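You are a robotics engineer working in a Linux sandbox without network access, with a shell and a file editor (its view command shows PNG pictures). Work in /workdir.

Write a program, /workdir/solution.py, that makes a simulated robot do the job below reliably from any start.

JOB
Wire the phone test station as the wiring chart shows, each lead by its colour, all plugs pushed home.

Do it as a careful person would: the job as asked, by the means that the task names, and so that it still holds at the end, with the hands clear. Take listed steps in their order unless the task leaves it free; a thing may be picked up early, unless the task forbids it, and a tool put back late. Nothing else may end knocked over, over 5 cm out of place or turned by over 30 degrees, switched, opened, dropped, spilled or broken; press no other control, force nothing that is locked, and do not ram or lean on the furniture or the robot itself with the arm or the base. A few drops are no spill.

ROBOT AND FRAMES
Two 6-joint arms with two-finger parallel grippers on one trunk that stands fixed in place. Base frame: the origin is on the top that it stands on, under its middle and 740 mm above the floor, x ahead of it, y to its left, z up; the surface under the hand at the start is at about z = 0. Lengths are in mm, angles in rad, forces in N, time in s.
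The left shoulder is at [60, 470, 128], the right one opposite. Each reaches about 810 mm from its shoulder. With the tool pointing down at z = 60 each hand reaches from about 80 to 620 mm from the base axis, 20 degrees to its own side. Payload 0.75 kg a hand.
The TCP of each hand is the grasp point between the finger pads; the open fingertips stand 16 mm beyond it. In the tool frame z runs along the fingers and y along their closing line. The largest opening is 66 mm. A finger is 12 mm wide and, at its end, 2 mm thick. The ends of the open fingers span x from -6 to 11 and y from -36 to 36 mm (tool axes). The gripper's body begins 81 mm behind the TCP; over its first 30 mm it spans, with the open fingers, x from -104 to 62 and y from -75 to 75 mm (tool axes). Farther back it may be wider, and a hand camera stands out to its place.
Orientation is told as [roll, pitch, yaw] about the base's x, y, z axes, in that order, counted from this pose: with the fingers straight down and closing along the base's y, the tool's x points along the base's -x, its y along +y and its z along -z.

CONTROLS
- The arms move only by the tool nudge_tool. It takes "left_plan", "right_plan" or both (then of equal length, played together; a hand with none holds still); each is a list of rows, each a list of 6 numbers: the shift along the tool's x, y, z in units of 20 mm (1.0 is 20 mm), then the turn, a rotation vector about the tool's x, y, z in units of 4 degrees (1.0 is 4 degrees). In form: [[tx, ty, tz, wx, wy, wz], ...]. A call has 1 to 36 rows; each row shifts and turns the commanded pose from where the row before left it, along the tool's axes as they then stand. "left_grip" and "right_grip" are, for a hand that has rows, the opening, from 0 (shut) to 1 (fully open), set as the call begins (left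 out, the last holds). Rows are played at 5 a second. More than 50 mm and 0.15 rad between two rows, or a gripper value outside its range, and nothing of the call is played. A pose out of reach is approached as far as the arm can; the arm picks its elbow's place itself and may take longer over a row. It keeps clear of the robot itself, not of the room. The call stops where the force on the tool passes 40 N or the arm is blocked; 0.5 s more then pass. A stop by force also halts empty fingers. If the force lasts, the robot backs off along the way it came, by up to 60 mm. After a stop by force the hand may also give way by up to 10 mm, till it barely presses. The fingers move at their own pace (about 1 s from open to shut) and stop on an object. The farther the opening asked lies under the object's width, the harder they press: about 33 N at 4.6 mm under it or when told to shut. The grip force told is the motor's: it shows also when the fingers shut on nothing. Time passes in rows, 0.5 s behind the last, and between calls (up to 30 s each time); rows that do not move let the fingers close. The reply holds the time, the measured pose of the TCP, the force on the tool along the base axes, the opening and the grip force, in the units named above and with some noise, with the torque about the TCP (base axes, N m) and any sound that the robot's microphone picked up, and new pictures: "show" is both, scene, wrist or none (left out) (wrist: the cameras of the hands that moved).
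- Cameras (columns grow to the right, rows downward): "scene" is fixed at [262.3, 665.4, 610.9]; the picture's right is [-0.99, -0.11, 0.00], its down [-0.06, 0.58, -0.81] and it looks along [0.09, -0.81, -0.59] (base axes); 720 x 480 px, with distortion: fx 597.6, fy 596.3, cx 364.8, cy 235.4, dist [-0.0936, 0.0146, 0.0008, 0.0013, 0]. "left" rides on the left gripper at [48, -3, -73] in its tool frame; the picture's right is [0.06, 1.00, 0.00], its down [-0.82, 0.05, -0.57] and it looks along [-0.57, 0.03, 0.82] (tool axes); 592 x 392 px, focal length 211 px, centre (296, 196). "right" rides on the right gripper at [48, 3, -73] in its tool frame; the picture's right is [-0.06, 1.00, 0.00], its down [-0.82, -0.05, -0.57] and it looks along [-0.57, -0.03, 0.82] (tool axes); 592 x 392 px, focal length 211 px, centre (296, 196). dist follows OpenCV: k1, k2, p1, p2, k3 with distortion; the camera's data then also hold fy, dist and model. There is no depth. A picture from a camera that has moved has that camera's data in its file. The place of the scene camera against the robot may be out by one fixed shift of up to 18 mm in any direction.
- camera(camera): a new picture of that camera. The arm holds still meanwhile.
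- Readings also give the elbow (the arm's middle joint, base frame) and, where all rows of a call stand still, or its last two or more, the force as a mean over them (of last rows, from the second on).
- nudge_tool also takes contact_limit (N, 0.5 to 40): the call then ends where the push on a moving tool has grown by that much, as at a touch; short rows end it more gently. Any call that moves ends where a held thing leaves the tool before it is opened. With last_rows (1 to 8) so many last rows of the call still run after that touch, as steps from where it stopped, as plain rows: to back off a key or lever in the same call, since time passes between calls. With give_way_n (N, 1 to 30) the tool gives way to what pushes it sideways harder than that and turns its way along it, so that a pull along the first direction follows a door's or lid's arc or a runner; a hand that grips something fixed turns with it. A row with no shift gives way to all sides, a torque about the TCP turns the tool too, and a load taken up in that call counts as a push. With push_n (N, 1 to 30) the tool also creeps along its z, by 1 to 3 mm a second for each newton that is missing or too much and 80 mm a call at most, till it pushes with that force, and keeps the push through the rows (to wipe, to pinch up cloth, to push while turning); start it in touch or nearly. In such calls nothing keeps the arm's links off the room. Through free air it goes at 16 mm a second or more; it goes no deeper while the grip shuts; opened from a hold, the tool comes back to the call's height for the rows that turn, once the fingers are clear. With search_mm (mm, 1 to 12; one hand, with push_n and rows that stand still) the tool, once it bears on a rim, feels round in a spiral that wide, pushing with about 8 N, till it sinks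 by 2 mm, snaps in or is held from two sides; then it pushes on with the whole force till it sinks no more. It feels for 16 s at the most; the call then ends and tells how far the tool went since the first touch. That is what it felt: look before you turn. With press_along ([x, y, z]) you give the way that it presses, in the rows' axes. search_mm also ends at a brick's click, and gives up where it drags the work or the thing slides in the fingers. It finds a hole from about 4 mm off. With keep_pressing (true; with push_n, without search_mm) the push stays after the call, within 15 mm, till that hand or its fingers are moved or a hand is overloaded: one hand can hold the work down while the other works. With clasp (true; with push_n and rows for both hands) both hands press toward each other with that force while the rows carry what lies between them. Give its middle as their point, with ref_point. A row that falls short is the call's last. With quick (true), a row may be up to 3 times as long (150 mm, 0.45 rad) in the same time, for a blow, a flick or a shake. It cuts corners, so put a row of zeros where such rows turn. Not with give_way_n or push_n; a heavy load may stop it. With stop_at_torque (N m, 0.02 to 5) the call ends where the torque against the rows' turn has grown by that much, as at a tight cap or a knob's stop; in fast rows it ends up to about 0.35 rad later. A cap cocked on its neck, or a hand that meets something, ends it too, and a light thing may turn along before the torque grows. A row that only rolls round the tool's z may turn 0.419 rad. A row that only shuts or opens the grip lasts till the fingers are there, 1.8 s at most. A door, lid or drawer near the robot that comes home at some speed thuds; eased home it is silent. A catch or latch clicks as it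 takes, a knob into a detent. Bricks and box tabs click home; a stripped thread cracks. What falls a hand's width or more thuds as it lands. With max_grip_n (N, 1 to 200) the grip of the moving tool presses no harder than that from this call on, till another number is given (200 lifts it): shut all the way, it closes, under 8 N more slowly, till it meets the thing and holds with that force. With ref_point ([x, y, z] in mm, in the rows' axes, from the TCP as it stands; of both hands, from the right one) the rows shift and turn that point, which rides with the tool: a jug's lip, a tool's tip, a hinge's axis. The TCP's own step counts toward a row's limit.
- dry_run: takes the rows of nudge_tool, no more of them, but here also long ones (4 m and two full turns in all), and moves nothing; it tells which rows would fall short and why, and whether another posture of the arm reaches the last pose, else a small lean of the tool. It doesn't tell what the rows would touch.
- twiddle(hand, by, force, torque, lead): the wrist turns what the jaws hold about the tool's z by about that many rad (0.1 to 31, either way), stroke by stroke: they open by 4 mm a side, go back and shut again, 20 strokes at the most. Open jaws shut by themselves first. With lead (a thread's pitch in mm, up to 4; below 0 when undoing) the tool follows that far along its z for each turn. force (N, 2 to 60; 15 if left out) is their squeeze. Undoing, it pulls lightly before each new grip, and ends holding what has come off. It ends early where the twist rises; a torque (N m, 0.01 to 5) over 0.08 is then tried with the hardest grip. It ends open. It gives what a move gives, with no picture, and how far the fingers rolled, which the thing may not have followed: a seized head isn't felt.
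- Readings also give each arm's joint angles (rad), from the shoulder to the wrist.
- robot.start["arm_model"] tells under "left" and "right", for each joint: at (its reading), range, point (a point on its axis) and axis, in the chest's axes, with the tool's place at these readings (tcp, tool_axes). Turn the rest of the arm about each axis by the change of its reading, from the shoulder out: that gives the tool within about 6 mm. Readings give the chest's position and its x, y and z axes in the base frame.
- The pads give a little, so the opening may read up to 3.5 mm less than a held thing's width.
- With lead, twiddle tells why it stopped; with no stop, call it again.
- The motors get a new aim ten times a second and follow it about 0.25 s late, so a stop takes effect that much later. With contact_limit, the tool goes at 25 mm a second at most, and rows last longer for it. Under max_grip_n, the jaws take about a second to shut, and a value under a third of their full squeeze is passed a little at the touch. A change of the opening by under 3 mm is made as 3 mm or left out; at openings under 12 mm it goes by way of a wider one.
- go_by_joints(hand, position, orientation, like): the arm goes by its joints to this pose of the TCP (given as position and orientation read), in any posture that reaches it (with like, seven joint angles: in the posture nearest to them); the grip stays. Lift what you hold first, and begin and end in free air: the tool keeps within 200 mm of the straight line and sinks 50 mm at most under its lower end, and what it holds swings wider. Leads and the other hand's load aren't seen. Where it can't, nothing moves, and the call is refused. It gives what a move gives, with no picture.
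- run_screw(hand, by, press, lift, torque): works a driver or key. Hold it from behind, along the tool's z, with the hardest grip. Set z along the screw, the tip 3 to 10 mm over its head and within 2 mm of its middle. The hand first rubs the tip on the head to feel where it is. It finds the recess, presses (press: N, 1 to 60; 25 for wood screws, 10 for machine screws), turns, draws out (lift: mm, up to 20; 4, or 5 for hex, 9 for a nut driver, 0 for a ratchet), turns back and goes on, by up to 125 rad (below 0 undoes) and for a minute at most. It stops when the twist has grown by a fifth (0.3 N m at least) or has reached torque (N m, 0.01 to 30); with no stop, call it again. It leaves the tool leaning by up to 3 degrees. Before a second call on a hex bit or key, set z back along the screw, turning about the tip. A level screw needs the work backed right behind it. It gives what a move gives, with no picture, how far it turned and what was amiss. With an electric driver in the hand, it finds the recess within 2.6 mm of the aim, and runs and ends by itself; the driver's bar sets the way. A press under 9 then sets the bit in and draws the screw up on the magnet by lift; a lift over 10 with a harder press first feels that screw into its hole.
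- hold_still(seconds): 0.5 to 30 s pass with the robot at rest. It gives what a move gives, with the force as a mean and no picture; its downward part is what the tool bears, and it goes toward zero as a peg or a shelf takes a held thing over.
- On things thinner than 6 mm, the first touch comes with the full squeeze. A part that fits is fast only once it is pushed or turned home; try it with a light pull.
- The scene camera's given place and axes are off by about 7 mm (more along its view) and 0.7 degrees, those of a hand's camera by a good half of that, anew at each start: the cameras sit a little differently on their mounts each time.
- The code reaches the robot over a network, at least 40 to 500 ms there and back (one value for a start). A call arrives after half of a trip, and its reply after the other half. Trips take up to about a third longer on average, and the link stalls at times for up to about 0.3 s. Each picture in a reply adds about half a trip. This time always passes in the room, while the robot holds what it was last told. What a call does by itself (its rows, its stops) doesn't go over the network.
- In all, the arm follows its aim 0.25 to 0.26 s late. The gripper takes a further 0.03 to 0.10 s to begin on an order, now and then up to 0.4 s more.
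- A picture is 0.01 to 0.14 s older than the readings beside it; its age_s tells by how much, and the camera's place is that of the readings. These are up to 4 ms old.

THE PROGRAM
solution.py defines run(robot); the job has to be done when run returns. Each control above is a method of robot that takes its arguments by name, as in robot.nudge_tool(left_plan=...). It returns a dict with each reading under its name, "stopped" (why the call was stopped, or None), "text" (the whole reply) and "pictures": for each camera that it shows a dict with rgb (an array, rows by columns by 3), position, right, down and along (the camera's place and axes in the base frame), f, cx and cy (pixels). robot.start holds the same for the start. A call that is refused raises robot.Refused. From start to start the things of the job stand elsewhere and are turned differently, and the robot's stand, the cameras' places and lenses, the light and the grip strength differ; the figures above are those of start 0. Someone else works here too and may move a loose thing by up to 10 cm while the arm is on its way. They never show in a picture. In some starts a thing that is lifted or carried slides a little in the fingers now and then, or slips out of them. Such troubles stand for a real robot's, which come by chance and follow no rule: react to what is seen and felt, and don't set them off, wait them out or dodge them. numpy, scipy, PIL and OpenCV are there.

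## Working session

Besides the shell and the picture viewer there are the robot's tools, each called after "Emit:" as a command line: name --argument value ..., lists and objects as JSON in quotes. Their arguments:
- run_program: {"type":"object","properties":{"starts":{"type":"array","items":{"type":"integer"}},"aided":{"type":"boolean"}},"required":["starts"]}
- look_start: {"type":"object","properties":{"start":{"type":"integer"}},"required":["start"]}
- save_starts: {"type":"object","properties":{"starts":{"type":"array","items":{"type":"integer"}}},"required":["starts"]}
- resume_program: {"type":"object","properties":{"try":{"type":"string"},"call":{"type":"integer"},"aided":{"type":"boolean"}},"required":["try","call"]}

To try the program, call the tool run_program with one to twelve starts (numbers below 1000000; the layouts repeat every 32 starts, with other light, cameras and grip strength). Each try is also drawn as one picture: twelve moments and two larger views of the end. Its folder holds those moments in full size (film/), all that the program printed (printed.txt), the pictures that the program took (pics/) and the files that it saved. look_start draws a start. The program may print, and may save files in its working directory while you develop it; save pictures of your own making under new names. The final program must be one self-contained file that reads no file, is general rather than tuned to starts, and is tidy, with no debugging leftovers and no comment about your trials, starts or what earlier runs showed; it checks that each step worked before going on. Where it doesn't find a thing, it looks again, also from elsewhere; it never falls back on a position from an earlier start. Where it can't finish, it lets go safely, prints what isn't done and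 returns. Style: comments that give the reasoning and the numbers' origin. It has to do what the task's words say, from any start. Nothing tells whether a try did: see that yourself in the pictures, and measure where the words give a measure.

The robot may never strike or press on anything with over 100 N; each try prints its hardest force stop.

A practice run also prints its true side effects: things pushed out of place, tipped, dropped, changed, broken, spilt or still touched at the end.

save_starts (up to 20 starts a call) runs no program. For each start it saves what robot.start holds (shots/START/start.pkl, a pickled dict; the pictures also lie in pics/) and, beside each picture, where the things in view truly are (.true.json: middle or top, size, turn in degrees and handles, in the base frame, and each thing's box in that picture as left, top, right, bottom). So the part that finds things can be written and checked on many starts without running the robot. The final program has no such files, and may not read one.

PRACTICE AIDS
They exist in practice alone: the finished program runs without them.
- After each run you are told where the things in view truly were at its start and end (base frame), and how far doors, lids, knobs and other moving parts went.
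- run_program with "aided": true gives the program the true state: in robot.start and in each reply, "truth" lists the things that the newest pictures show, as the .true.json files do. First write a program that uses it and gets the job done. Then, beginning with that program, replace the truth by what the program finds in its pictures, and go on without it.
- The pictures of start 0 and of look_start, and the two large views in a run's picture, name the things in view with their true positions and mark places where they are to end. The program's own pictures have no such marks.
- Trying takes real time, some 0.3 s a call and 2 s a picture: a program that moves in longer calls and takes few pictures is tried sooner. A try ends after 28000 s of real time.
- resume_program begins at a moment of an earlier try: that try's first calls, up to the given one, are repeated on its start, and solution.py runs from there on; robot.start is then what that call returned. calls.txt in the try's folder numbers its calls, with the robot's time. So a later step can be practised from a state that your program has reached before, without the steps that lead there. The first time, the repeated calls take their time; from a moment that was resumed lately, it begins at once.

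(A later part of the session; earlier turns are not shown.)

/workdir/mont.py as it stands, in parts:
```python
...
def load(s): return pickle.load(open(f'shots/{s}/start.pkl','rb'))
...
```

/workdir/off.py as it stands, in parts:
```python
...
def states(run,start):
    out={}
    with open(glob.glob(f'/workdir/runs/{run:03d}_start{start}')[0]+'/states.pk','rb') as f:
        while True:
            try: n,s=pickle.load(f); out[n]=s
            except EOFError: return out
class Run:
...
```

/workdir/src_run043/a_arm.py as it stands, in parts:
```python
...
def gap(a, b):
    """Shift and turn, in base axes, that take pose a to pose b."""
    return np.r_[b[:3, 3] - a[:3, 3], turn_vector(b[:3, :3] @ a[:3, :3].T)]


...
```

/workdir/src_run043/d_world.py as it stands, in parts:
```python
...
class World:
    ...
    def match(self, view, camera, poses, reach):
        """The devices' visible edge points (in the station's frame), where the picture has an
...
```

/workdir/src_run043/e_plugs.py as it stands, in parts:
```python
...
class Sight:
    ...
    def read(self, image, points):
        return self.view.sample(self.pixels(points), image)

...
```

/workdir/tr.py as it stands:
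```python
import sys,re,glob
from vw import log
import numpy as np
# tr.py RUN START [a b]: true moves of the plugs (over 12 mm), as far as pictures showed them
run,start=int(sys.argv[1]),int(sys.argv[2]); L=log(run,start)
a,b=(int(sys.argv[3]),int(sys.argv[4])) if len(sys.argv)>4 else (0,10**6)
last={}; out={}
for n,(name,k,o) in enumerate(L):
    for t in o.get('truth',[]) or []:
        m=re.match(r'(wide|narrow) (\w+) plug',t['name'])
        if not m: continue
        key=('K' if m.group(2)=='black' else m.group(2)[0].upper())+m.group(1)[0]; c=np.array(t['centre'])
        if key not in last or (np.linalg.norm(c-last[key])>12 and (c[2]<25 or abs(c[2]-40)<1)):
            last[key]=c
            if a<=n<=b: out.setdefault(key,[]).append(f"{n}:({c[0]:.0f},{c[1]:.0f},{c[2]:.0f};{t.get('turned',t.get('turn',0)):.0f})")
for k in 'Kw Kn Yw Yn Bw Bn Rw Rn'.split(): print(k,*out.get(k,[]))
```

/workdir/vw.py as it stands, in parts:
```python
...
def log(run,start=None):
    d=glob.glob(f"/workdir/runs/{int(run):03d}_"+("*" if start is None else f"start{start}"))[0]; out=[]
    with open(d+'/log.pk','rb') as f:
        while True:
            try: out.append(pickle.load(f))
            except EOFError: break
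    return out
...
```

```bash
cd /workdir && cat > q2.py <<'E'
from off import *
import sys,re
np.set_printoptions(suppress=True,precision=1,linewidth=220)
R=Run(43,216)
print(R.L[246][2]['text'][-600:]); print({k:v for k,v in R.L[246][2].items() if k not in('text','pictures','truth')})
E
python3 q2.py
cat > q3.py <<'E'
from off import *
import sys,re
from multiprocessing import Pool
np.set_printoptions(suppress=True,precision=1,linewidth=220)
def one(d):
    out=[]
    try:
        S={}
        with open(d+'/states.pk','rb') as f:
            while True:
                try: n,s=pickle.load(f); S[n]=s
                except EOFError: break
    except Exception as e: return out
    for n in S:
        if n+1 not in S: continue
        for h,h2 in zip(S[n]['hands'],S[n+1]['hands']):
            g=gap(h['pose'],h['aim']); g2=gap(h2['pose'],h2['aim'])
            if np.linalg.norm(g[:3])>60 and np.linalg.norm(h['force'])>10:
                out.append((np.linalg.norm(g[:3]),d[-14:],n,h['side'],g[:3].round(),np.degrees(np.linalg.norm(g[3:])).round(1),h['force'],'next',np.linalg.norm(g2[:3]).round(),h2['force'],str(h2.get('halted'))[:50]))
    return out
if __name__=='__main__':
    ds=[d for r in (30,31,37,38,43) for d in glob.glob(f'/workdir/runs/{r:03d}_start*')]
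    res=sorted([x for o in Pool(6).map(one,ds) for x in o],key=lambda x:-x[0])
    print(len(res))
    for x in res[:60]: print(round(x[0],1),*x[1:])
E
python3 q3.py
```

```text
th: 65.7
left_grip_force: 0.2
left_joint angles: [0.22, -0.494, 0.0, 2.068, -0.016, 1.473, 0.222]
left_elbow: [-27.8, 490.1, 420.0]
right_position: [430.2, -54.3, 53.7]
right_orientation: [0.046, -0.574, -0.092]
right_contact_force: [-22.3, 1.0, -2.3]
right_moment: [0.07, 0.36, 0.01]
right_gripper_width: 11.4
right_grip_force: 33.2
right_joint angles: [1.011, 0.597, 0.0, 1.391, -0.618, 0.927, 1.41]
right_elbow: [176.2, -286.0, 343.2]
right joints allow a turn about the tool's z of: [1.571, -4.363]
chest position: [0.0, 0.0, 128.0]
chest axes: [[1.0, 0.0, 0.0], [0.0, 1.0, 0.0], [0.0, 0.0, 1.0]]
{'stopped': None, 't': 557.4, 'left_position': [284.4, 422.8, 220.6], 'left_orientation': [-0.007, -0.098, 0.002], 'left_contact_force': [0.9, -1.4, 0.4], 'left_moment': [-0.01, -0.03, 0.0], 'left_gripper_width': 65.7, 'left_grip_force': 0.2, 'left_joint angles': [0.22, -0.494, 0.0, 2.068, -0.016, 1.473, 0.222], 'left_elbow': [-27.8, 490.1, 420.0], 'right_position': [430.2, -54.3, 53.7], 'right_orientation': [0.046, -0.574, -0.092], 'right_contact_force': [-22.3, 1.0, -2.3], 'right_moment': [0.07, 0.36, 0.01], 'right_gripper_width': 11.4, 'right_grip_force': 33.2, 'right_joint angles': [1.011, 0.597, 0.0, 1.391, -0.618, 0.927, 1.41], 'right_elbow': [176.2, -286.0, 343.2], "right joints allow a turn about the tool's z of": [1.571, -4.363], 'chest position': [0.0, 0.0, 128.0], 'chest axes': [[1.0, 0.0, 0.0], [0.0, 1.0, 0.0], [0.0, 0.0, 1.0]]}
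159
82.9 ns/031_start76 304 right [ 67. -47.  11.] 6.6 [-19.8  -1.6   2.1] next 0.0 [-0.1 -1.9 -0.5] stopped in row 4 (right hand): the arm was blocked
82.6 s/038_start152 336 right [ 67. -48.   9.] 6.7 [-19.7  -0.7   2.1] next 0.0 [ 0.4 -1.3 -1. ] stopped in row 4 (right hand): the arm was blocked
81.9 s/037_start101 288 right [ 68. -45.   7.] 6.6 [-18.4  -1.7   2.9] next 0.0 [-0.5  1.   5.5] stopped in row 4 (right hand): the arm was blocked
81.4 s/038_start148 158 right [ 67. -46.   8.] 6.7 [-18.    0.8   2. ] next 0.0 [ 1.1  0.  -0.4] stopped in row 3 (right hand): the arm was blocked
81.0 s/043_start204 366 left [64. 47. 12.] 6.9 [-25.8   3.9   1.4] next 0.0 [0.3 0.1 1.7] stopped in row 4 (left hand): the arm was blocked;
80.9 s/043_start197 286 right [ 66. -46.   7.] 7.0 [-17.5  -2.8  -1.4] next 0.0 [ 1.1  0.9 -0.9] stopped in row 3 (right hand): the arm was blocked
80.6 s/038_start139 136 left [72. 34. 10.] 7.0 [-22.    4.8   2.4] next 0.0 [0.6 1.1 1. ] stopped in row 4 (left hand): the arm was blocked;
80.5 s/043_start216 246 right [ 63. -49.  12.] 6.9 [-22.3   1.   -2.3] next 82.0 [-0.7  0.3  0.6] None
80.4 s/043_start216 292 right [ 68. -43.  -1.] 8.9 [-10.1  -0.9  11.9] next 67.0 [-4.2 -1.   3.9] None
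80.3 s/043_start216 306 right [ 63. -50.  -1.] 8.6 [-12.4  -1.6  15.5] next 66.0 [-3.7 -0.8  3.4] None
80.2 ns/030_start42 177 right [ 65. -45.  14.] 6.7 [-20.8  -0.1  -1.9] next 0.0 [ 0.6 -1.5 -1.3] stopped in row 3 (right hand): the arm was blocked
80.2 s/043_start196 155 left [72. 34. 11.] 7.0 [-20.6   1.5   2.4] next 0.0 [-0.3  0.7  0.6] stopped in row 4 (left hand): the arm was blocked;
80.0 s/038_start139 155 left [72. 35.  6.] 6.6 [-22.    3.9   3. ] next 0.0 [ 0.2  0.5 -0.1] stopped in row 4 (left hand): the arm was blocked;
79.8 s/037_start114 237 right [ 65. -45.   7.] 6.4 [-16.3  -0.6  -1.7] next 0.0 [ 0.2 -0.9 -0.5] stopped in row 4 (right hand): the arm was blocked
79.5 s/037_start117 227 left [63. 48.  7.] 6.7 [-17.8  -3.    1.5] next 0.0 [-1.5  1.8  0.7] stopped in row 4 (left hand): the arm was blocked;
79.4 ns/031_start47 241 left [73. 28. 15.] 6.8 [-19.2   1.7   1.8] next 0.0 [0.8 1.1 0.6] stopped in row 3 (left hand): the arm was blocked;
79.4 s/037_start100 248 right [ 71. -34.  10.] 6.8 [-15.6  -0.9  -3.8] next 0.0 [ 0.4  0.2 -1.4] stopped in row 4 (right hand): the arm was blocked
79.4 ns/030_start48 139 left [71. 34.  9.] 6.6 [-15.2  -0.2  -2. ] next 0.0 [ 0.3  0.8 -1.4] stopped in row 4 (left hand): the arm was blocked;
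79.2 s/037_start117 202 left [61. 48. 12.] 7.0 [-22.   -0.2  -3.1] next 0.0 [0.7 1.4 0.3] stopped in row 4 (left hand): the arm was blocked;
79.1 s/043_start193 227 right [ 71. -34.   8.] 6.8 [-18.   -0.8   0.9] next 0.0 [ 0.7  2.  -0.3] stopped in row 3 (right hand): the arm was blocked
79.1 s/037_start114 117 left [64. 46. 11.] 6.8 [-18.3   0.5  -2.6] next 0.0 [ 0.5 -0.7  2.8] stopped in row 3 (left hand): the arm was blocked;
78.6 s/038_start141 130 right [ 70. -36.   8.] 7.0 [-19.3  -0.3   2. ] next 0.0 [-0.4 -1.  -1. ] stopped in row 3 (right hand): the arm was blocked
78.1 s/038_start142 110 left [70. 34. 11.] 6.7 [-19.1   5.5   0. ] next 0.0 [ 1.1 -1.  -1.7] stopped in row 3 (left hand): the arm was blocked;
78.1 ns/031_start44 361 left [62. 46. 11.] 6.8 [-20.3  -1.   -2. ] next 0.0 [ 1.1 -0.1 -1.8] stopped in row 4 (left hand): the arm was blocked;
78.0 ns/031_start48 109 left [69. 35. 10.] 6.7 [-19.5   3.5   0.8] next 0.0 [-0.5  2.6  0.8] stopped in row 4 (left hand): the arm was blocked;
77.9 ns/030_start36 158 left [68. 36. 12.] 6.7 [-17.4  -0.7  -0.3] next 0.0 [ 0.3 -0.3 -1.9] stopped in row 3 (left hand): the arm was blocked;
77.8 ns/031_start47 99 right [ 72. -28.   6.] 7.0 [-19.3  -2.5  -1.4] next 0.0 [ 0.4 -0.2  0.2] stopped in row 4 (right hand): the arm was blocked
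77.6 ns/030_start36 264 right [ 68. -36.   8.] 6.9 [-18.3  -1.1   0.3] next 0.0 [1.  0.3 0.1] stopped in row 3 (right hand): the arm was blocked
77.4 ns/031_start43 252 right [ 68. -35.   7.] 6.4 [-17.   -2.8  -2.2] next 0.0 [ 0.  -3.2  0. ] stopped in row 4 (right hand): the arm was blocked
77.3 s/038_start142 226 right [ 69. -35.   6.] 6.2 [-15.1   0.1  -1.5] next 0.0 [-1.   0.   2.5] stopped in row 4 (right hand): the arm was blocked
77.2 ns/031_start61 117 left [68. 34. 11.] 7.0 [-14.8   1.4  -3.5] next 0.0 [-1.6 -2.4  3.1] stopped in row 4 (left hand): the arm was blocked;
77.0 s/043_start216 317 right [ 64. -42.  -1.] 8.8 [-9.1 -0.9  9.1] next 67.0 [-4.1 -0.1  3.7] None
76.6 s/037_start104 226 right [ 65. -39.  12.] 7.7 [-30.7  -5.9   2.8] next 0.0 [-0.6 -0.3 -0.6] stopped in row 4 (right hand): the arm was blocked
76.1 s/043_start212 230 right [ 62. -44.   7.] 6.4 [-22.4  -2.3  -0.4] next 0.0 [0.4 1.4 0.1] stopped in row 3 (right hand): the arm was blocked
76.1 ns/031_start43 138 left [67. 34. 10.] 6.7 [-16.4  -0.2  -1.7] next 0.0 [ 0.1  0.9 -0.5] stopped in row 4 (left hand): the arm was blocked;
75.9 ns/030_start47 219 left [71. 25. 12.] 6.5 [-20.2   3.8  -0.5] next 0.0 [0.5 0.1 1.6] stopped in row 3 (left hand): the arm was blocked;
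75.9 ns/031_start57 258 left [68. 33.  8.] 6.7 [-22.6   3.8   0.6] next 1.0 [ 1.7 -1.1 -3.9] None
75.6 s/043_start193 108 left [67. 34.  9.] 6.5 [-18.6   2.6   0.4] next 0.0 [ 0.7 -1.8  2.8] stopped in row 3 (left hand): the arm was blocked;
75.3 ns/030_start51 315 right [ 64. -39.  10.] 6.6 [-17.9  -0.1  -1.3] next 0.0 [-0.7 -3.  -2. ] stopped in row 4 (right hand): the arm was blocked
75.3 s/037_start103 240 right [ 66. -34.  11.] 6.4 [-18.3  -0.9  -3.5] next 0.0 [0.8 0.4 0.1] stopped in row 3 (right hand): the arm was blocked
75.2 s/038_start140 574 right [ 60. -44.  10.] 6.2 [-25.5  -3.1   1.2] next 0.0 [ 0.8 -1.  -0.8] stopped in row 4 (right hand): the arm was blocked
75.2 s/043_start194 108 left [66. 34. 11.] 6.6 [-18.2  -1.6   2.3] next 0.0 [0.1 0.8 0.6] stopped in row 3 (left hand): the arm was blocked;
74.5 ns/031_start61 277 right [ 65. -35.   7.] 6.5 [-15.5  -1.2  -2.6] next 0.0 [-0.1 -1.9 -1.9] stopped in row 4 (right hand): the arm was blocked
74.1 s/037_start120 371 left [56. 46. 15.] 6.4 [-15.3  -2.8  -4.3] next 0.0 [-0.1  0.3 -0.1] stopped in row 4 (left hand): the arm was blocked;
74.1 ns/030_start45 252 left [66. 31. 12.] 6.4 [-17.9   2.2  -0.5] next 0.0 [ 1.7 -1.8  1.3] stopped in row 3 (left hand): the arm was blocked;
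74.0 ns/031_start48 233 right [ 64. -36.   8.] 6.6 [-19.1  -0.6   0.8] next 0.0 [ 1.1 -1.7 -1.3] stopped in row 3 (right hand): the arm was blocked
73.6 s/037_start120 480 right [ 58. -42.  16.] 6.8 [-22.2  -1.1  -0.3] next 0.0 [-0.2 -1.6  1.3] stopped in row 4 (right hand): the arm was blocked
73.5 ns/031_start47 114 right [ 68. -28.   5.] 6.5 [-17.8   0.4   1.9] next 0.0 [ 1.4  1.4 -0.3] stopped in row 3 (right hand): the arm was blocked
73.5 ns/031_start56 256 left [55. 45. 19.] 7.0 [-28.8  -1.3  -4. ] next 2.0 [1.  1.1 0.6] None
73.2 s/038_start139 282 right [ 64. -35.   5.] 6.3 [-16.2   0.4   0.5] next 0.0 [ 0.3 -0.9  1.3] stopped in row 4 (right hand): the arm was blocked
72.9 s/038_start152 262 right [ 57. -44.  13.] 6.2 [-22.5  -1.   -1.7] next 0.0 [-1.3 -2.  -0.2] stopped in row 4 (right hand): the arm was blocked
72.9 ns/030_start46 229 right [ 65. -33.   5.] 6.2 [-19.1  -3.9   0.1] next 0.0 [ 0.1  0.2 -0.3] stopped in row 3 (right hand): the arm was blocked
72.8 s/043_start192 99 right [ 58. -43.  11.] 6.1 [-19.7  -2.8   0.6] next 0.0 [ 1.8 -0.5 -1.6] stopped in row 4 (right hand): the arm was blocked
72.3 ns/031_start55 164 right [ 67. -26.   7.] 6.5 [-24.3  -5.1   0.5] next 2.0 [2.  2.5 1.2] None
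71.7 ns/031_start49 298 right [ 56. -43.  14.] 6.0 [-17.7   1.2  -2.6] next 0.0 [ 0.5 -1.7 -0.7] stopped in row 4 (right hand): the arm was blocked
71.6 ns/030_start52 245 right [ 59. -40.   7.] 5.9 [-23.2  -3.7   1.4] next 2.0 [-1.9  0.6  2.4] None
71.6 s/038_start150 260 left [66. 26.  9.] 6.1 [-22.    3.3   0.2] next 2.0 [-0.9 -0.4 -0.4] None
71.4 ns/030_start47 111 right [ 66. -26.   6.] 6.5 [-18.1  -1.8  -1.9] next 0.0 [ 1.2  1.8 -0.4] stopped in row 4 (right hand): the arm was blocked
71.2 s/043_start192 236 right [ 56. -41.  15.] 6.2 [-29.1  -4.6   0.8] next 2.0 [ 1.5  1.5 -1.6] None
71.1 s/038_start140 405 right [ 57. -42.  10.] 6.4 [-21.3  -0.7   0.6] next 0.0 [ 1.5  1.4 -1.4] stopped in row 4 (right hand): the arm was blocked
```

```bash
cd /workdir && cat > q3.py <<'E'
from off import *
import sys,re
from multiprocessing import Pool
np.set_printoptions(suppress=True,precision=1,linewidth=220)
def one(d):
    out=[]
    S={}
    try:
        with open(d+'/states.pk','rb') as f:
            while True:
                try: n,s=pickle.load(f); S[n]=s
                except EOFError: break
    except Exception as e: return out
    for n in S:
        for h in S[n]['hands']:
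            g=gap(h['pose'],h['aim'])
            if np.linalg.norm(g[:3])>22 and np.linalg.norm(h['force'])<6:
                out.append((np.linalg.norm(g[:3]),d[-14:],n,h['side'],g[:3].round(),np.degrees(np.linalg.norm(g[3:])).round(1),h['force'],str(h.get('halted'))[:50]))
    return out
if __name__=='__main__':
    ds=[d for r in (30,31,37,38,43) for d in glob.glob(f'/workdir/runs/{r:03d}_start*') if '043_start216' not in d]
    res=sorted([x for o in Pool(6).map(one,ds) for x in o],key=lambda x:-x[0])
    print(len(res))
    for x in res[:30]: print(round(x[0],1),*x[1:])
E
python3 q3.py; grep -h "^inspect" runs/04[3]_start*/notes.txt runs/03[78]_start*/notes.txt | grep "pink" | awk '{print $5,$6,$7,$8}' | sort -n | head -70 | tr '\n' '|'; echo; grep -c pop runs/04[3]_start*/notes.txt runs/03[78]_start*/notes.txt | grep -v ":0"; cat show.py
```

```text
36
176.8 s/038_start152 500 right [-148.   97.   -9.] 168.8 [-1.5 -1.9 -1.4] None
136.3 s/037_start120 495 right [ 66. 117. -26.] 169.2 [-0.8 -1.5  0.1] None
45.5 s/037_start120 504 right [ -5. -40.  21.] 167.5 [-0.3 -1.   0.5] None
33.2 s/037_start119 277 right [ 1.  8. 32.] 3.7 [ 0.2  0.7 -0.5] None
30.7 s/037_start104 108 left [-6. -6. 29.] 3.4 [ 0.1 -0.6 -1.4] None
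29.5 s/038_start152 332 right [ 24. -17.   2.] 2.5 [-5.2 -0.2  1.8] None
29.5 s/037_start114 113 left [24. 16.  5.] 2.7 [-4.8 -1.9  1.6] None
28.9 ns/031_start76 300 right [ 24. -16.   5.] 2.1 [-5.3 -1.1 -2.3] None
28.6 ns/030_start50 107 left [24. 15.  4.] 2.5 [-5.   0.9  1.6] None
28.6 ns/031_start76 301 right [ 23. -16.   5.] 1.9 [-5.9 -0.3 -0.2] None
28.4 s/043_start212 146 right [ 24. -15.   2.] 2.5 [-5.3  1.4  2.4] None
28.0 s/043_start194 233 right [ 25. -12.   2.] 2.6 [-4.6  1.1  1.4] None
27.7 s/038_start142 222 right [ 25. -12.   1.] 2.0 [-5.2 -0.2 -1.7] None
27.6 ns/030_start51 109 left [24. 13.  5.] 2.5 [-5.8  0.1  1.5] None
26.3 s/038_start139 278 right [ 24. -11.   0.] 2.1 [-5.  -0.6 -1.3] None
26.2 s/038_start152 490 right [  9.   0. -24.] 169.8 [-1.6 -2.4  0.5] None
26.0 ns/030_start86 69 right [-4.  6. 25.] 2.7 [-0.8 -0.1 -1.7] None
25.4 s/038_start182 95 left [-1. -6. 25.] 3.0 [ 0.2 -0.3 -1.7] None
25.4 s/038_start182 55 right [-5.  7. 24.] 2.7 [ 0.2 -0.6 -1.6] None
25.3 s/037_start119 271 right [-0.  7. 24.] 3.3 [ 0.2 -1.6 -0.8] None
25.1 s/038_start150 83 right [-3.  7. 24.] 2.8 [ 0.4  0.3 -1.4] None
24.7 s/037_start117 197 left [20. 15.  3.] 2.2 [-5.3 -0.1 -2.8] None
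24.6 s/037_start118 72 right [-5.  6. 23.] 2.9 [ 0.  -1.1 -1.5] None
24.5 ns/031_start86 56 right [-4.  6. 23.] 2.7 [ 0.3 -1.4 -1.2] None
24.3 s/037_start104 95 right [-5.  7. 23.] 2.8 [ 0.2  0.9 -0.8] None
23.5 s/038_start182 144 left [-5. -7. 22.] 2.9 [ 0.6  0.  -2.2] None
23.3 s/037_start104 100 left [-1. -3. 23.] 2.8 [ 0.3 -3.9 -0.8] None
23.2 s/038_start137 31 right [-4.  6. 22.] 3.0 [-0.4  0.2 -1.7] None
23.1 s/043_start214 56 right [-3.  5. 22.] 2.8 [ 1.1 -0.1 -1.2] None
22.8 ns/031_start57 254 left [21.  9.  2.] 2.2 [-5.7  0.8 -1.1] None
0.07 2.1 -5 0.76482236|0.07 2.2 11 0.7694114|0.07 2.3 -4 0.75477654|0.07 2.4 9 0.75926363|0.08 2.2 10 0.76595527|0.08 2.4 6 0.62658584|0.1 1.9 9 0.72710395|0.1 2.1 12 0.6935457|0.1 2.4 1 0.64317834|0.11 1.9 10 0.7211332|0.11 1.9 12 0.7080901|0.11 2.0 13 0.7220819|0.11 2.4 11 0.62673545|0.13 2.3 6 0.6642757|0.13 2.4 5 0.6678422|0.24 -1.9 -3 1.0|0.24 -2.3 -1 0.9941252|0.32 -1.8 -2 1.0|0.41 -1.3 0 0.99906415|0.52 1.6 0 0.9989584|0.55 1.0 0 0.99919385|0.63 1.4 0 0.9999464|0.65 1.0 -1 0.9999644|0.67 1.0 -1 0.9997677|0.67 1.1 -1 0.98545754|0.68 0.9 0 0.9991055|0.68 1.2 -1 0.99802655|0.69 0.5 0 1.0|0.69 1.3 -1 0.9997482|0.7 1.0 0 0.9738252|0.7 1.3 -1 0.9999101|0.71 1.0 0 0.99315643|0.72 -0.2 -3 0.8842894|0.74 0.1 -1 0.89095813|0.75 0.9 -1 0.9932368|0.76 0.6 -2 0.98574555|0.76 0.8 -1 0.9778311|0.77 1.4 1 0.99998367|0.78 0.7 0 0.9201404|0.79 0.7 -1 0.9789555|0.8 0.5 0 0.92271286|0.81 0.3 0 0.8807002|0.81 0.5 0 0.80203754|0.81 0.6 -1 0.80644166|0.82 0.8 0 0.96910775|0.83 0.1 -1 0.8873903|0.83 0.6 0 0.92288107|0.83 0.8 -1 0.88382137|0.84 0.5 0 0.8245563|0.84 0.5 0 0.8897549|0.84 0.7 -1 0.91108346|0.84 0.7 0 0.9641469|0.85 0.6 0 0.96361864|0.85 0.7 -1 0.9649708|0.85 0.7 0 0.9432384|0.85 0.8 -1 0.92573804|0.85 1.6 -1 0.87668353|0.86 0.5 0 0.93123764|0.86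 0.7 0 0.9035773|0.87 0.4 0 0.93793595|0.87 0.5 0 0.9223758|0.87 0.9 -1 0.93197006|0.87 1.5 -3 0.82617307|0.88 0.5 1 0.8744927|0.89 0.6 0 0.9136204|0.89 1.3 -1 0.99315166|0.9 1.0 -1 0.9347715|0.92 0.9 -1 0.8765644|0.92 1.1 -2 0.9509335|
runs/043_start216/notes.txt:1
import sys
from off import *
def sheet(run,start,idx,box=None,z=1.0,cols=4,path='view/a.png',gamma=0.7):
    L=log(run,start); ims=[]
    for i in idx:
        if i>=len(L) or not L[i][2].get('pictures'): continue
        im=up(pic(L,i)['rgb'])
        if box: im=im[box[1]:box[3],box[0]:box[2]]
        im=np.uint8((im/255.)**gamma*255)
        ims.append(lab(cv2.resize(im,None,fx=z,fy=z,interpolation=cv2.INTER_CUBIC if z>1 else cv2.INTER_AREA),i))
    montage(ims,cols,path)
if __name__=='__main__':
    a=sys.argv; idx=[]
    for w in a[3].split(','):
        idx+=list(range(int(w.split('-')[0]),int(w.split('-')[1])+1)) if '-' in w else [int(w)]
    if len(a)>4 and a[4]=='c': sheet(int(a[1]),int(a[2]),idx,(216,130,376,290),2.0,4)
    elif len(a)>4 and a[4]=='f': sheet(int(a[1]),int(a[2]),idx,None,1.0,2)
    else: sheet(int(a[1]),int(a[2]),idx,None,0.7,3)
```

```bash
cd /workdir && python3 sm.py 043 204 214 215 212 208 196 192 193 194 195 197 | fold -w 230
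```

```text
== 192 | S red/blue| PASS yellow black 240| 21 Y>READER c0 P shift| 40 Y>battery c0 P shift| PASS red blue -46| 63 R>OUT c0 P shift| 79 R>green c0 +| 106 B>IN c0 +| 130 B>POWER c0 +| 156 R>OUT c0 shift| 171 R>OUT c0 +| 197 K>pink 
c0 shift| 215 K>pink c0 +| 242 K>PHONE c0 +| 266 Y>battery c0 +| 288 Y>READER c99 +| I 312 PHONE 0.57 0.3 0| I 313 PHONE 0.54 0.3 0| I 314 PHONE 0.38 -0.5 0
== 193 | S | PASS blue red -279| 20 B>IN c0 P shift| 37 B>POWER c0 P shift| 54 R>OUT c0 +| PASS black yellow 24| 83 K>pink c0 +| 114 K>PHONE c0 P shift| 134 Y>READER c0 +| 159 Y>battery c0 +| 183 K>PHONE c0 +| 207 R>green c0 +| 23
4 B>POWER c0 +| 258 B>IN c0 +
== 194 | S | PASS blue red -280| 20 B>IN c0 P shift| 38 B>POWER c0 P shift| 57 R>OUT c0 +| PASS black yellow 62| 88 K>pink c0 +| 114 K>PHONE c0 P shift| 133 Y>READER c0 +| 156 Y>battery c0 +| 182 K>PHONE c0 +| 206 R>green c0 - +| 
243 B>POWER c0 +| 265 B>IN c0 +
== 195 | S | PASS blue red -287| 20 B>IN c0 P shift| 40 B>POWER c0 P shift| 57 R>OUT c0 +| PASS black yellow 55| 87 K>pink c0 +| 110 K>PHONE c5 P shift| 129 Y>READER c0 +| 152 Y>battery c0 - - - - - !206 the plug doesn't go in| 21
2 Y>battery c0 +| 235 K>PHONE c0 +| 259 R>green c164 +| 282 B>POWER c0 +| 306 B>IN c0 +| I 335 green 0.97 1.6 1
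== 196 | S blue/yellow yellow/black| PASS blue red -276| 22 B>IN c0 P shift| 47 B>POWER c42 P shift| 65 R>OUT c0 +| PASS yellow black 346| 94 Y>READER c0 P shift| 112 Y>battery c0 P shift| 133 K>pink c0 +| 162 K>PHONE c0 +| 189 Y>
battery c0 w12.8| 205 Y>battery c40 w0.0 !216 the fingers are 0.0 mm apart on| 219 Y>battery c0 shift| 235 Y>battery c11 w0.0 !247 the fingers are 0.0 mm apart on| 250 Y>battery c0 shift| 265 Y>battery c0 w0.0 !277 the fingers are
 0.0 mm apart on| 280 Y>battery c43 w0.0 !293 the fingers are 0.0 mm apart on| 296 Y>battery c37 shift| 312 Y>battery c0 w0.0 !324 the fingers are 0.0 mm apart on| 327 Y>battery c0 shift| 342 Y>READER c245 shift| 358 Y>READER c0 +
| 383 R>green c0 +| 408 B>POWER c0 +| 435 B>IN c0 +| 470 Y>battery c0 w6.8| 485 Y>battery c115 w6.8| 503 Y>battery c0 w6.8| 520 Y>battery c0 w13.6| 533 Y>battery c0 +| I 564 pink 0.87 1.5 -3
== 197 | S yellow/black| PASS blue red -224| 20 B>IN c0 P shift| 37 B>POWER c0 +| 62 R>OUT c0 +| PASS yellow black 325| 91 Y>READER c0 P shift| 110 Y>battery c0 P shift| 131 K>pink c17 shift| 148 K>pink c0 shift| 166 K>pink c0 +| 
192 K>PHONE c18 +| 218 Y>battery c0 +| 242 Y>READER c98 +| 267 R>green c71 +| 292 B>IN c74 shift-CABLE w1.6| 301 B>IN c0 +| I 330 PHONE 0.48 0.4 -1| I 331 PHONE 0.51 0.4 0| I 334 pink 0.55 1.0 0| I 335 pink 0.24 -2.3 -1
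== 204 | S yellow/black black/yellow| 21 Y>READER c0 UNLINK| S black/yellow| PASS blue red -325| 50 B>IN c0 P shift| 68 B>POWER c0 +| 95 R>OUT c0 +| PASS black yellow -86| 126 K>pink c0 shift| 145 K>pink c0 w13.2| 161 K>pink c0 w6
.8| 177 K>pink c0 +| 202 K>PHONE c0 P shift| 220 K>PHONE c66 P shift| 245 Y>READER c0 +| 268 Y>battery c0 +| 293 K>PHONE c148 w9.2| 312 K>PHONE c12 w8.0| 329 K>PHONE c0 w8.0| 343 K>PHONE c37 -| I 371 PHONE 0.47 4.0 0| I 372 PHONE 
0.43 3.7 1| I 373 PHONE 0.3 4.2 0| 390 R>green c0 +| 419 B>IN c0 +| I 448 PHONE 0.51 2.2 1| I 449 PHONE 0.52 2.2 1| I 450 PHONE 0.27 2.9 1| I 469 OUT 0.96 1.9 -5| I 490 PHONE 0.44 1.7 0| I 491 PHONE 0.44 1.6 -1| I 492 PHONE 0.23 2
.2 0
== 208 | S | PASS blue red -279| 23 B>IN c0 P shift| 41 B>POWER c0 P shift| 58 R>OUT c0 +| PASS black yellow 13| 85 K>pink c0 +| 109 K>PHONE c0 P shift| 128 Y>READER c0 +| 152 Y>battery c0 +| 175 K>PHONE c0 +| 198 R>green c0 +| 22
7 B>POWER c0 +| 254 B>IN c0 +
== 212 | S yellow/blue| PASS yellow black 283| 21 Y>READER c0 P shift| 39 Y>battery c0 +| PASS blue red -211| 66 B>IN c0 P shift| 84 B>POWER c0 +| 107 R>OUT c0 +| 129 R>green c0 +| 155 B>IN c0 shift-CABLE w1.7| 165 B>IN c0 +| 194 
K>pink c0 shift| 211 K>pink c0 +| 236 K>PHONE c170 +| 264 Y>READER c0 +
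== 214 | S yellow/blue| PASS yellow black 368| 21 Y>READER c0 P shift| 39 Y>battery c0 P shift| PASS blue red -233| 46 B>IN c0 P shift| 82 B>POWER c0 P shift| 100 R>OUT c0 +| 124 R>green c0 shift| 142 R>green c0 - +| 183 B>POWER c
0 +| 209 B>IN c0 +| 237 K>pink c0 +| 261 K>PHONE c0 - +| 300 Y>READER c0 shift-CABLE w1.8| 309 Y>READER c0 +| 334 Y>battery c0 - +
== 215 | S yellow/blue| PASS yellow black 239| 22 Y>READER c0 P shift| 39 Y>battery c43 P shift| PASS blue red -269| 62 B>IN c0 P shift| 82 B>POWER c0 +| 105 R>OUT c0 +| 129 R>green c0 +| 152 B>IN c14 shift-CABLE w1.8| 165 B>IN c1
61 shift-CABLE w1.8| 174 B>IN c34 !180 something is in the fingers' way| 183 B>IN c0 +| 210 K>pink c0 shift| 226 K>pink c0 +| 252 K>PHONE c0 +| 281 Y>battery c0 +| 303 Y>READER c170 +
```

```bash
cd /workdir && awk '/^293 black/,0' runs/043_start204/notes.txt | grep -v "saw\|look" | cut -c1-170 | grep -v "^4[01][0-9] \|nose" | head -150; python3 tr.py 043 204 | head -2
```

```text
293 black computer PHONE [ 305. -133.] -45 merit 0.59 crossed 148 ('left', 0.5, 0.0) 
   pull 24
   hover 295 0.8 [ -3.1  -0.5   3.3 -44.   55.3   1.3] (143, 167)
   hover 298 0.69 [-0.  -1.  -0.5 -4.1  3.5 -0.2] (74, 81)
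   down [-1.1  0.3  4.8] [-0.2 -0.2  1. ]
   down [-1.   0.4  2.6] [0.2 0.1 1.1]
   down [-1.4  0.7  0.8] [ 0.1 -0.9  0.8]
   down [-1.5  0.9  0.3] [-1.8  1.2  8.1]
   shut 305 9.2 [1.6 2.3 0.2] [0.  0.  1.8]
   free 306 140 0.0
   spot [300.  -1.] 0
   tip 3 -52
312 black computer PHONE [299. -11.] 7 merit 0.68 crossed 12 ('left', 0.5, 0.0) 
   pull 25
   hover 313 0.81 [ 0.3  0.1 -0.   2.2  0.9  0.7] (142, 170)
   hover 316 0.67 [ 1.   1.2 -0.7  2.3  0.5  1. ] (36, 43)
   down [-0.4  0.7  1. ] [-0.7  0.1  0.5]
   down [-0.2  0.6  0.3] [-1.6  0.2  4.3]
   shut 322 8.0 [0.  2.4 0.3] [-1.8  2.5  4.9]
   free 323 113 0.0
   spot [361.  40.] 23
   tip 2 -40
329 black computer PHONE [363.  25.] 12 merit 0.77 crossed 0 ('left', 0.5, 0.0) 
   pull 6
   hover 330 0.85 [ 0.7  0.2 -0.   3.9  1.4  0.2] (101, 138)
   hover 333 0.63 [ 0.4 -0.5 -0.3 -4.  -0.6 -1.5] (20, 20)
   down [ 0.5 -0.7  0.4] [-2.7  0.4  4.2]
   shut 336 8.0 [1.6 0.3 0.3] [-1.6  1.1  4.3]
   free 337 110 0.0
   spot [360.  89.] 0
   tip 2 40
343 black computer PHONE [368.  84.] 50 merit 0.87 crossed 37 ('left', 0.5, 0.0) 
   pull 25
   hover 344 0.93 [ -0.6  -0.8  -0.3 -17.   14.   -1.6] (94, 122)
   hover 347 0.89 [-0.1  0.1 -0.  -0.2  1.  -0.2] (77, 88)
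   down [ 0.9  0.2 -0.3] [ 0.9 -0.8  0. ]
   down [ 0.6  0.4 -1.1] [ 0.1 -0.2  0.9]
   down [ 0.5  0.5 -1.3] [ 0.3 -0.1  0.7]
   down [ 0.3  0.8 -2.6] [0.  0.  0.7]
   shut 353 16.0 [ 0.2  0.7 -3.2] [-0.4  0.6  2.2]
   free 354 259 0.0
   held 355 0.86 [ 2.6 -0.   1.3 -0.  -5.1  0. ]
   socket 356 0.85 (36, 40) [-0.1  0.1]
   socket 357 0.86 (37, 42) [ 0.2 -0. ]
   peck (0, 0)
      load 361 [3.  0.3 0.1] [-8.7  4.1  1.1] None
      wiggle [ 4.7  0.9 -1.1] [-7.   1.9  0.3] None
      push 9 [ 5.9  0.3 -1.1] [-12.7   4.5   2.7]  None
      push 13 [ 6.5 -0.2 -1.2] [-17.    3.7   2.6]  None
      push 17 [ 6.9 -0.2 -1.1] [-21.6   2.1   1.7]  None
      push 21 [ 7.  -0.2 -1.1] [-25.8   3.9   1.4]  None
      push 25 [ 7.5  0.1 -1.3] [0.3 0.1 1.7]  stopped in row 4 (left hand): the arm was blocked; the comma
   press 368  [ 7.4  0.  -1.2] [ 0.8 -0.5 -4.9] WEDGED
inspect 371 computer PHONE 0.47 4.0 0 0.9985833 (140, 173)
inspect 372 computer PHONE 0.43 3.7 1 0.99954283 (85, 123)
inspect 373 computer PHONE 0.3 4.2 0 0.9983631 (116, 143)
   hover 374 0.25 [ 2.  -0.   0.2  0.1  0.9 -0.4] (190, 221)
   hover 377 0.23 [-0.8  0.   0.6 -0.2 -2.1 -0.2] (85, 97)
   shut 380 16.0 [ 0.1 -0.1 -2.1] [-1.2  0.2  3. ]
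      push 8 None [-6.  -2.6 -1.5]  None
      push 16 None [-13.7  -3.6  -0.1]  None
      push 22 None [ 1.7  0.  -0.3]  stopped in row 4 (left hand): the arm was blocked; the comma
      push 27 None [-0.4  0.4 -0.1]  stopped in row 5 (left hand): the arm was blocked; the comma
390 red green phone [ 254. -277.] -98 merit 0.95 crossed 0 ('right', 0.5, 0.0) 
   pull 6
   hover 391 0.98 [ 3.4  2.3  0.   0.  -1.2  0.3] (14, 16)
   hover 394 1.0 [-0.   0.4 -0.1  0.2  0.9  0.1] (9, 9)
   down [-0.8 -0.8  0.9] [ 0.3 -0.2  1.9]
   down [-0.6 -0.8 -0.5] [0.5 0.4 1.5]
   down [-0.6 -0.8 -0.5] [0.6 1.4 4.6]
   shut 399 11.2 [-3.  -0.4 -0.6] [-1.8  0.4  5. ]
   free 400 155 0.0
   held 401 1.0 [ 0.4  0.1  0.1  0.1  0.1 -0.3]
   socket 402 0.91 (58, 72) None
   socket 403 0.87 (50, 74) None
   peck (0, 0)
      load 409 [0.  0.6 0.3] [-9.9 -4.2  2.1] None
      wiggle [0.7 0.4 0.3] [-10.   -5.    4.5] None
      push 9 [0.8 0.4 0.4] [-14.9  -5.    3.9]  None
      push 13 [ 3.4 -0.1  0.5] [-13.2  -0.6   0.1]  None
      push 17 [ 5.6 -0.1  0.7] [-20.4  -4.6   0.3] snap None
      push 23 [5.8 0.1 0.5] [ 1.6  0.6 -1.3] snap stopped in row 4 (right hand): the arm was blocked; the comm
   press 415 snap [5.8 0.1 0.5] [ 0.1 -1.6 -2.7] 
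   pull 6
   hover 420 0.99 [-0.2  0.9 -0.   1.   0.1  0. ] (29, 30)
   hover 423 1.0 [-0.5  0.4 -0.3 -0.8  0.2  0.1] (23, 24)
   down [1.4 1.2 0.5] [-0.4  0.6  0.9]
   down [ 1.1  1.4 -0.6] [ 0.6 -0.2  0.6]
   down [ 0.7  1.4 -0.8] [ 0.5 -0.2  0.4]
   down [ 0.9  1.3 -1. ] [-4.6  1.4  6.7]
   shut 429 11.2 [ 0.8  0.6 -0.7] [-4.5 -0.7  9.6]
   free 430 156 0.0
   held 431 1.0 [ 0.9  0.1  0.3  0.1  0.9 -0.1]
   socket 432 0.88 (55, 69) None
   socket 433 0.91 (57, 70) None
   peck (0, 0)
      load 437 [ 1.   0.4 -0.1] [-5.4  0.1 -3.1] None
      wiggle [ 2.3 -0.  -0.1] [-5.3  2.  -2.7] None
      push 9 [ 2.7 -0.  -0.2] [-11.1   0.4   0.6]  None
      push 13 [ 5.  -0.1 -0. ] [-11.9   0.5  -2. ] snap None
      push 19 [ 6.5  0.  -0.1] [-20.2  -1.1   0.4] snap None
   press 442 snap [ 6.4  0.2 -0.2] [-0.3  0.8 -1.8] 
inspect 446 battery reader LINK 0.78 0.9 1 1.0 (121, 136)
inspect 447 computer READER 0.89 0.7 0 1.0 (91, 122)
inspect 448 computer PHONE 0.51 2.2 1 0.9993975 (137, 171)
inspect 449 computer PHONE 0.52 2.2 1 0.99996287 (87, 119)
inspect 450 computer PHONE 0.27 2.9 1 0.9999564 (115, 143)
   hover 451 0.34 [ 0.4  0.4  0.1  0.5 -0.5  0.2] (172, 212)
   hover 454 0.2 [-2.4 -0.2  0.4  0.8 -2.3 -0.4] (78, 95)
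   shut 457 16.0 [ 0.1 -0.1 -1.2] [-1.9  0.1  3.8]
      push 8 None [-7.  -2.3 -0.6]  None
      push 16 None [-14.9  -2.6  -0.7]  None
      push 22 None [-0.7  1.   1.2]  stopped in row 4 (left hand): the arm was blocked; the comma
      push 27 None [0.  0.9 0.4] snap stopped in row 5 (left hand): the arm was blocked; the comma
inspect 467 green phone 0.82 0.7 0 1.0 (168, 200)
inspect 468 pink phone 0.83 0.6 0 0.92288107 (143, 177)
inspect 469 meter OUT 0.96 1.9 -5 0.99933237 (121, 144)
   hover 470 0.76 [ 0.5  0.   0.1 -0.6  2.1 -0.1] (170, 187)
   hover 473 0.82 [-1.2  0.3  0.9  1.   0.9 -0. ] (90, 103)
   shut 476 16.0 [-0.5 -0.5  0.1] [-1.2  0.3  2.9]
      push 8 None [-3.4  3.4 -2.2] snap None
      push 16 None [-13.    2.4  -3.8] snap None
      push 22 None [-15.1   4.3  -8.3] snap None
      push 27 None [-19.5   5.6  -8.2] snap None
inspect 485 meter IN 0.92 1.1 0 1.0 (117, 128)
inspect 486 charger POWER 0.92 0.7 -1 0.9937775 (69, 84)
inspect 488 battery reader LINK 0.66 0.7 1 1.0 (120, 132)
inspect 489 computer READER 0.87 0.6 0 1.0 (88, 115)
inspect 490 computer PHONE 0.44 1.7 0 0.9945994 (122, 152)
inspect 491 computer PHONE 0.44 1.6 -1 0.9977833 (81, 117)
inspect 492 computer PHONE 0.23 2.2 0 0.997509 (119, 146)
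inspect 494 green phone 0.83 0.6 0 1.0 (172, 201)
inspect 495 pink phone 0.78 0.7 0 0.9201404 (148, 176)
inspect 496 meter OUT 0.98 0.7 0 0.9986126 (114, 140)
inspect 497 meter IN 0.91 1.0 0 1.0 (113, 131)
inspect 498 charger POWER 0.9 0.7 -1 0.9944745 (72, 88)
Kw 0:(368,205,5;0) 139:(344,196,6;0) 156:(349,174,9;0) 172:(321,135,8;0) 173:(302,82,5;0) 174:(298,67,6;0) 216:(304,-87,15;0) 218:(316,-86,5;0) 219:(329,-73,5;0) 232:(273,-168,24;0) 234:(273,-169,8;0) 235:(307,-157,19;0) 237:(305,-134,10;0) 308:(303,-1,24;0) 310:(301,-10,9;0) 325:(360,36,22;0) 327:(364,25,9;0) 339:(359,94,24;0) 341:(362,94,12;0) 356:(378,39,40;0) 457:(428,41,40;0)
Kn 0:(398,142,4;0) 139:(305,-97,24;0) 141:(305,-98,6;0) 143:(321,-90,8;0) 157:(332,-128,16;0) 173:(261,-196,20;0) 175:(263,-194,7;0) 191:(422,-151,40;0)
```

```bash
cd /workdir; python3 - <<'E'
from off import *
R=Run(43,204)
for n in (367,383,384,460,461): print(n,R.L[n][2]['stopped'], R.L[n][2].get('heard'))
E
cat > q4.py <<'E'
import glob,re,collections
# force level at which the snap came, per kind/socket
res=collections.defaultdict(list)
for r in (30,31,37,38,43):
  for d in glob.glob(f'runs/{r:03d}_start*'):
    sock=None; last=None
    for l in open(d+'/notes.txt'):
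        m=re.match(r'\d+ (\w+) (battery reader LINK|computer READER|computer PHONE|green phone|pink phone|meter OUT|meter IN|charger POWER)',l)
        if m: sock=m.group(2)
        if 'load' in l: got=False; top=0
        m=re.match(r'\s+push (\d+) \[',l)
        if m and not got:
            top=int(m.group(1))
            if 'snap' in l: got=True; res[sock].append(m.group(1)+('b' if 'blocked' in l else ''))
            elif 'blocked' in l: res[sock].append('X'+m.group(1))
for s in res: print(s, sorted(collections.Counter(res[s]).items()))
E
python3 q4.py
```

```text
367 stopped in row 4 (left hand): the arm was blocked; the commanded pose is now the measured one None
383 None None
384 stopped in row 4 (left hand): the arm was blocked; the commanded pose is now the measured one None
460 None None
461 stopped in row 4 (left hand): the arm was blocked; the commanded pose is now the measured one None
charger POWER [('13', 1), ('17', 27), ('21', 29), ('25', 4)]
meter OUT [('13', 6), ('17', 32), ('21', 21), ('29', 1), ('X29', 1)]
pink phone [('13', 18), ('17', 30), ('21', 8), ('21b', 1), ('25b', 1), ('29b', 2), ('X21', 5), ('X25', 4), ('X29', 2)]
computer READER [('13', 6), ('17', 27), ('21', 19), ('25', 7)]
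battery reader LINK [('13', 8), ('17', 22), ('21', 21), ('25', 6)]
computer PHONE [('13', 8), ('17', 29), ('21', 15), ('25', 2), ('25b', 1), ('29', 1), ('29b', 1), ('X25', 3), ('X29', 1)]
green phone [('13', 21), ('17', 23), ('21', 9), ('21b', 5), ('25b', 1), ('X21', 2), ('X25', 2), ('X29', 4)]
meter IN [('13', 11), ('17', 34), ('21', 12)]
```

```bash
cd /workdir && cat > q5.py <<'E'
from off import *
import sys,re
from multiprocessing import Pool
def one(d):
    r,s=int(d[-30:].split('runs/')[1][:3]),int(d.split('start')[1])
    L=log(r,s); out=[]
    for n,(name,k,o) in enumerate(L):
        h=o.get('heard')
        if h and h!='snap': out.append(f'{n}:{h}')
    notes=open(d+'/notes.txt').read().split('\n'); ag=[]
    for i,l in enumerate(notes):
        if 'push 8 None' in l:
            j=max(j for j in range(i) if notes[j].startswith('inspect'))
            js=[j]
            while notes[js[-1]-1].startswith('inspect') and notes[js[-1]-1].split()[2:4]==notes[j].split()[2:4]: js.append(js[-1]-1)
            sn=[m.split()[1] for m in notes[i:i+4] if 'snap' in m]
            ag.append('   '+' / '.join(' '.join(notes[j].split()[1:-3]) for j in js[::-1])+' -> snap at '+(sn[0] if sn else 'none'))
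    return d[-13:],out,ag
if __name__=='__main__':
    ds=[d for r in (30,31,37,38,43) for d in glob.glob(f'/workdir/runs/{r:03d}_start*')]
    for d,o,ag in Pool(6).map(one,ds):
        if o or ag: print(d,*o); [print(a) for a in ag]
    print(log(43,196)[564][2]['truth'])
E
python3 q5.py | cut -c1-900
```

```text
s/030_start48 50:thud
s/030_start86
   610 computer PHONE 0.78 1.8 4 -> snap at 8
/038_start183 175:pop 457:pop
   515 meter OUT 0.95 1.8 4 -> snap at 8
/038_start151
   338 charger POWER 0.87 2.1 -5 -> snap at 8
/038_start140
   563 green phone 0.9 1.7 1 -> snap at 8
/043_start216 247:pop
/043_start204
   371 computer PHONE 0.47 4.0 0 / 372 computer PHONE 0.43 3.7 1 / 373 computer PHONE 0.3 4.2 0 -> snap at none
   448 computer PHONE 0.51 2.2 1 / 449 computer PHONE 0.52 2.2 1 / 450 computer PHONE 0.27 2.9 1 -> snap at 27
   469 meter OUT 0.96 1.9 -5 -> snap at 8
[{'name': 'yellow test lead', 'centre': [286.0, 293.0, 27.0], 'corners': [[258.0, 337.0, 4.0], [288.0, 204.0, 38.0], [310.0, 199.0, 40.0], [313.0, 329.0, 29.0]], 'top_z': 54.0}, {'name': 'wide yellow plug', 'centre': [330.0, 198.0, 40.0], 'size': [17.0, 9.0, 43.0], 'yaw': -91.0, 'tilt': 91, 'foot_top_z': [35.0, 45.0]}, {'name': 'narrow yellow plug', 'centre': [329.0, 285.0, 42.0], 'size': [12.0, 8.0, 40.0], 'yaw': 90.0, 'tilt': 84, 'foot_top_z': [36.0, 48.0]}, {'name': 'black test lead', 'centre': [224.0, 50.0, 20.0], 'corners': [[168.0, 84.0, 5.0], [170.0, 18.0, 5.0], [310.0, -48.0, 40.0], [310.0, 142.0, 40.0]], 'top_z': 40.0}, {'name': 'wide black plug', 'centre': [330.0, 142.0, 40.0], 'size': [17.0, 9.0, 43.0], 'yaw': -90.0, 'tilt': 90, 'foot_top_z': [35.0, 45.0]}, {'name': 'narrow black plug', 'centre': [329.0, -49.0, 40.0], 'size': [12.0, 8.0, 40.0], 'yaw': -93.0, 'tilt': 91, 'foot_
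```

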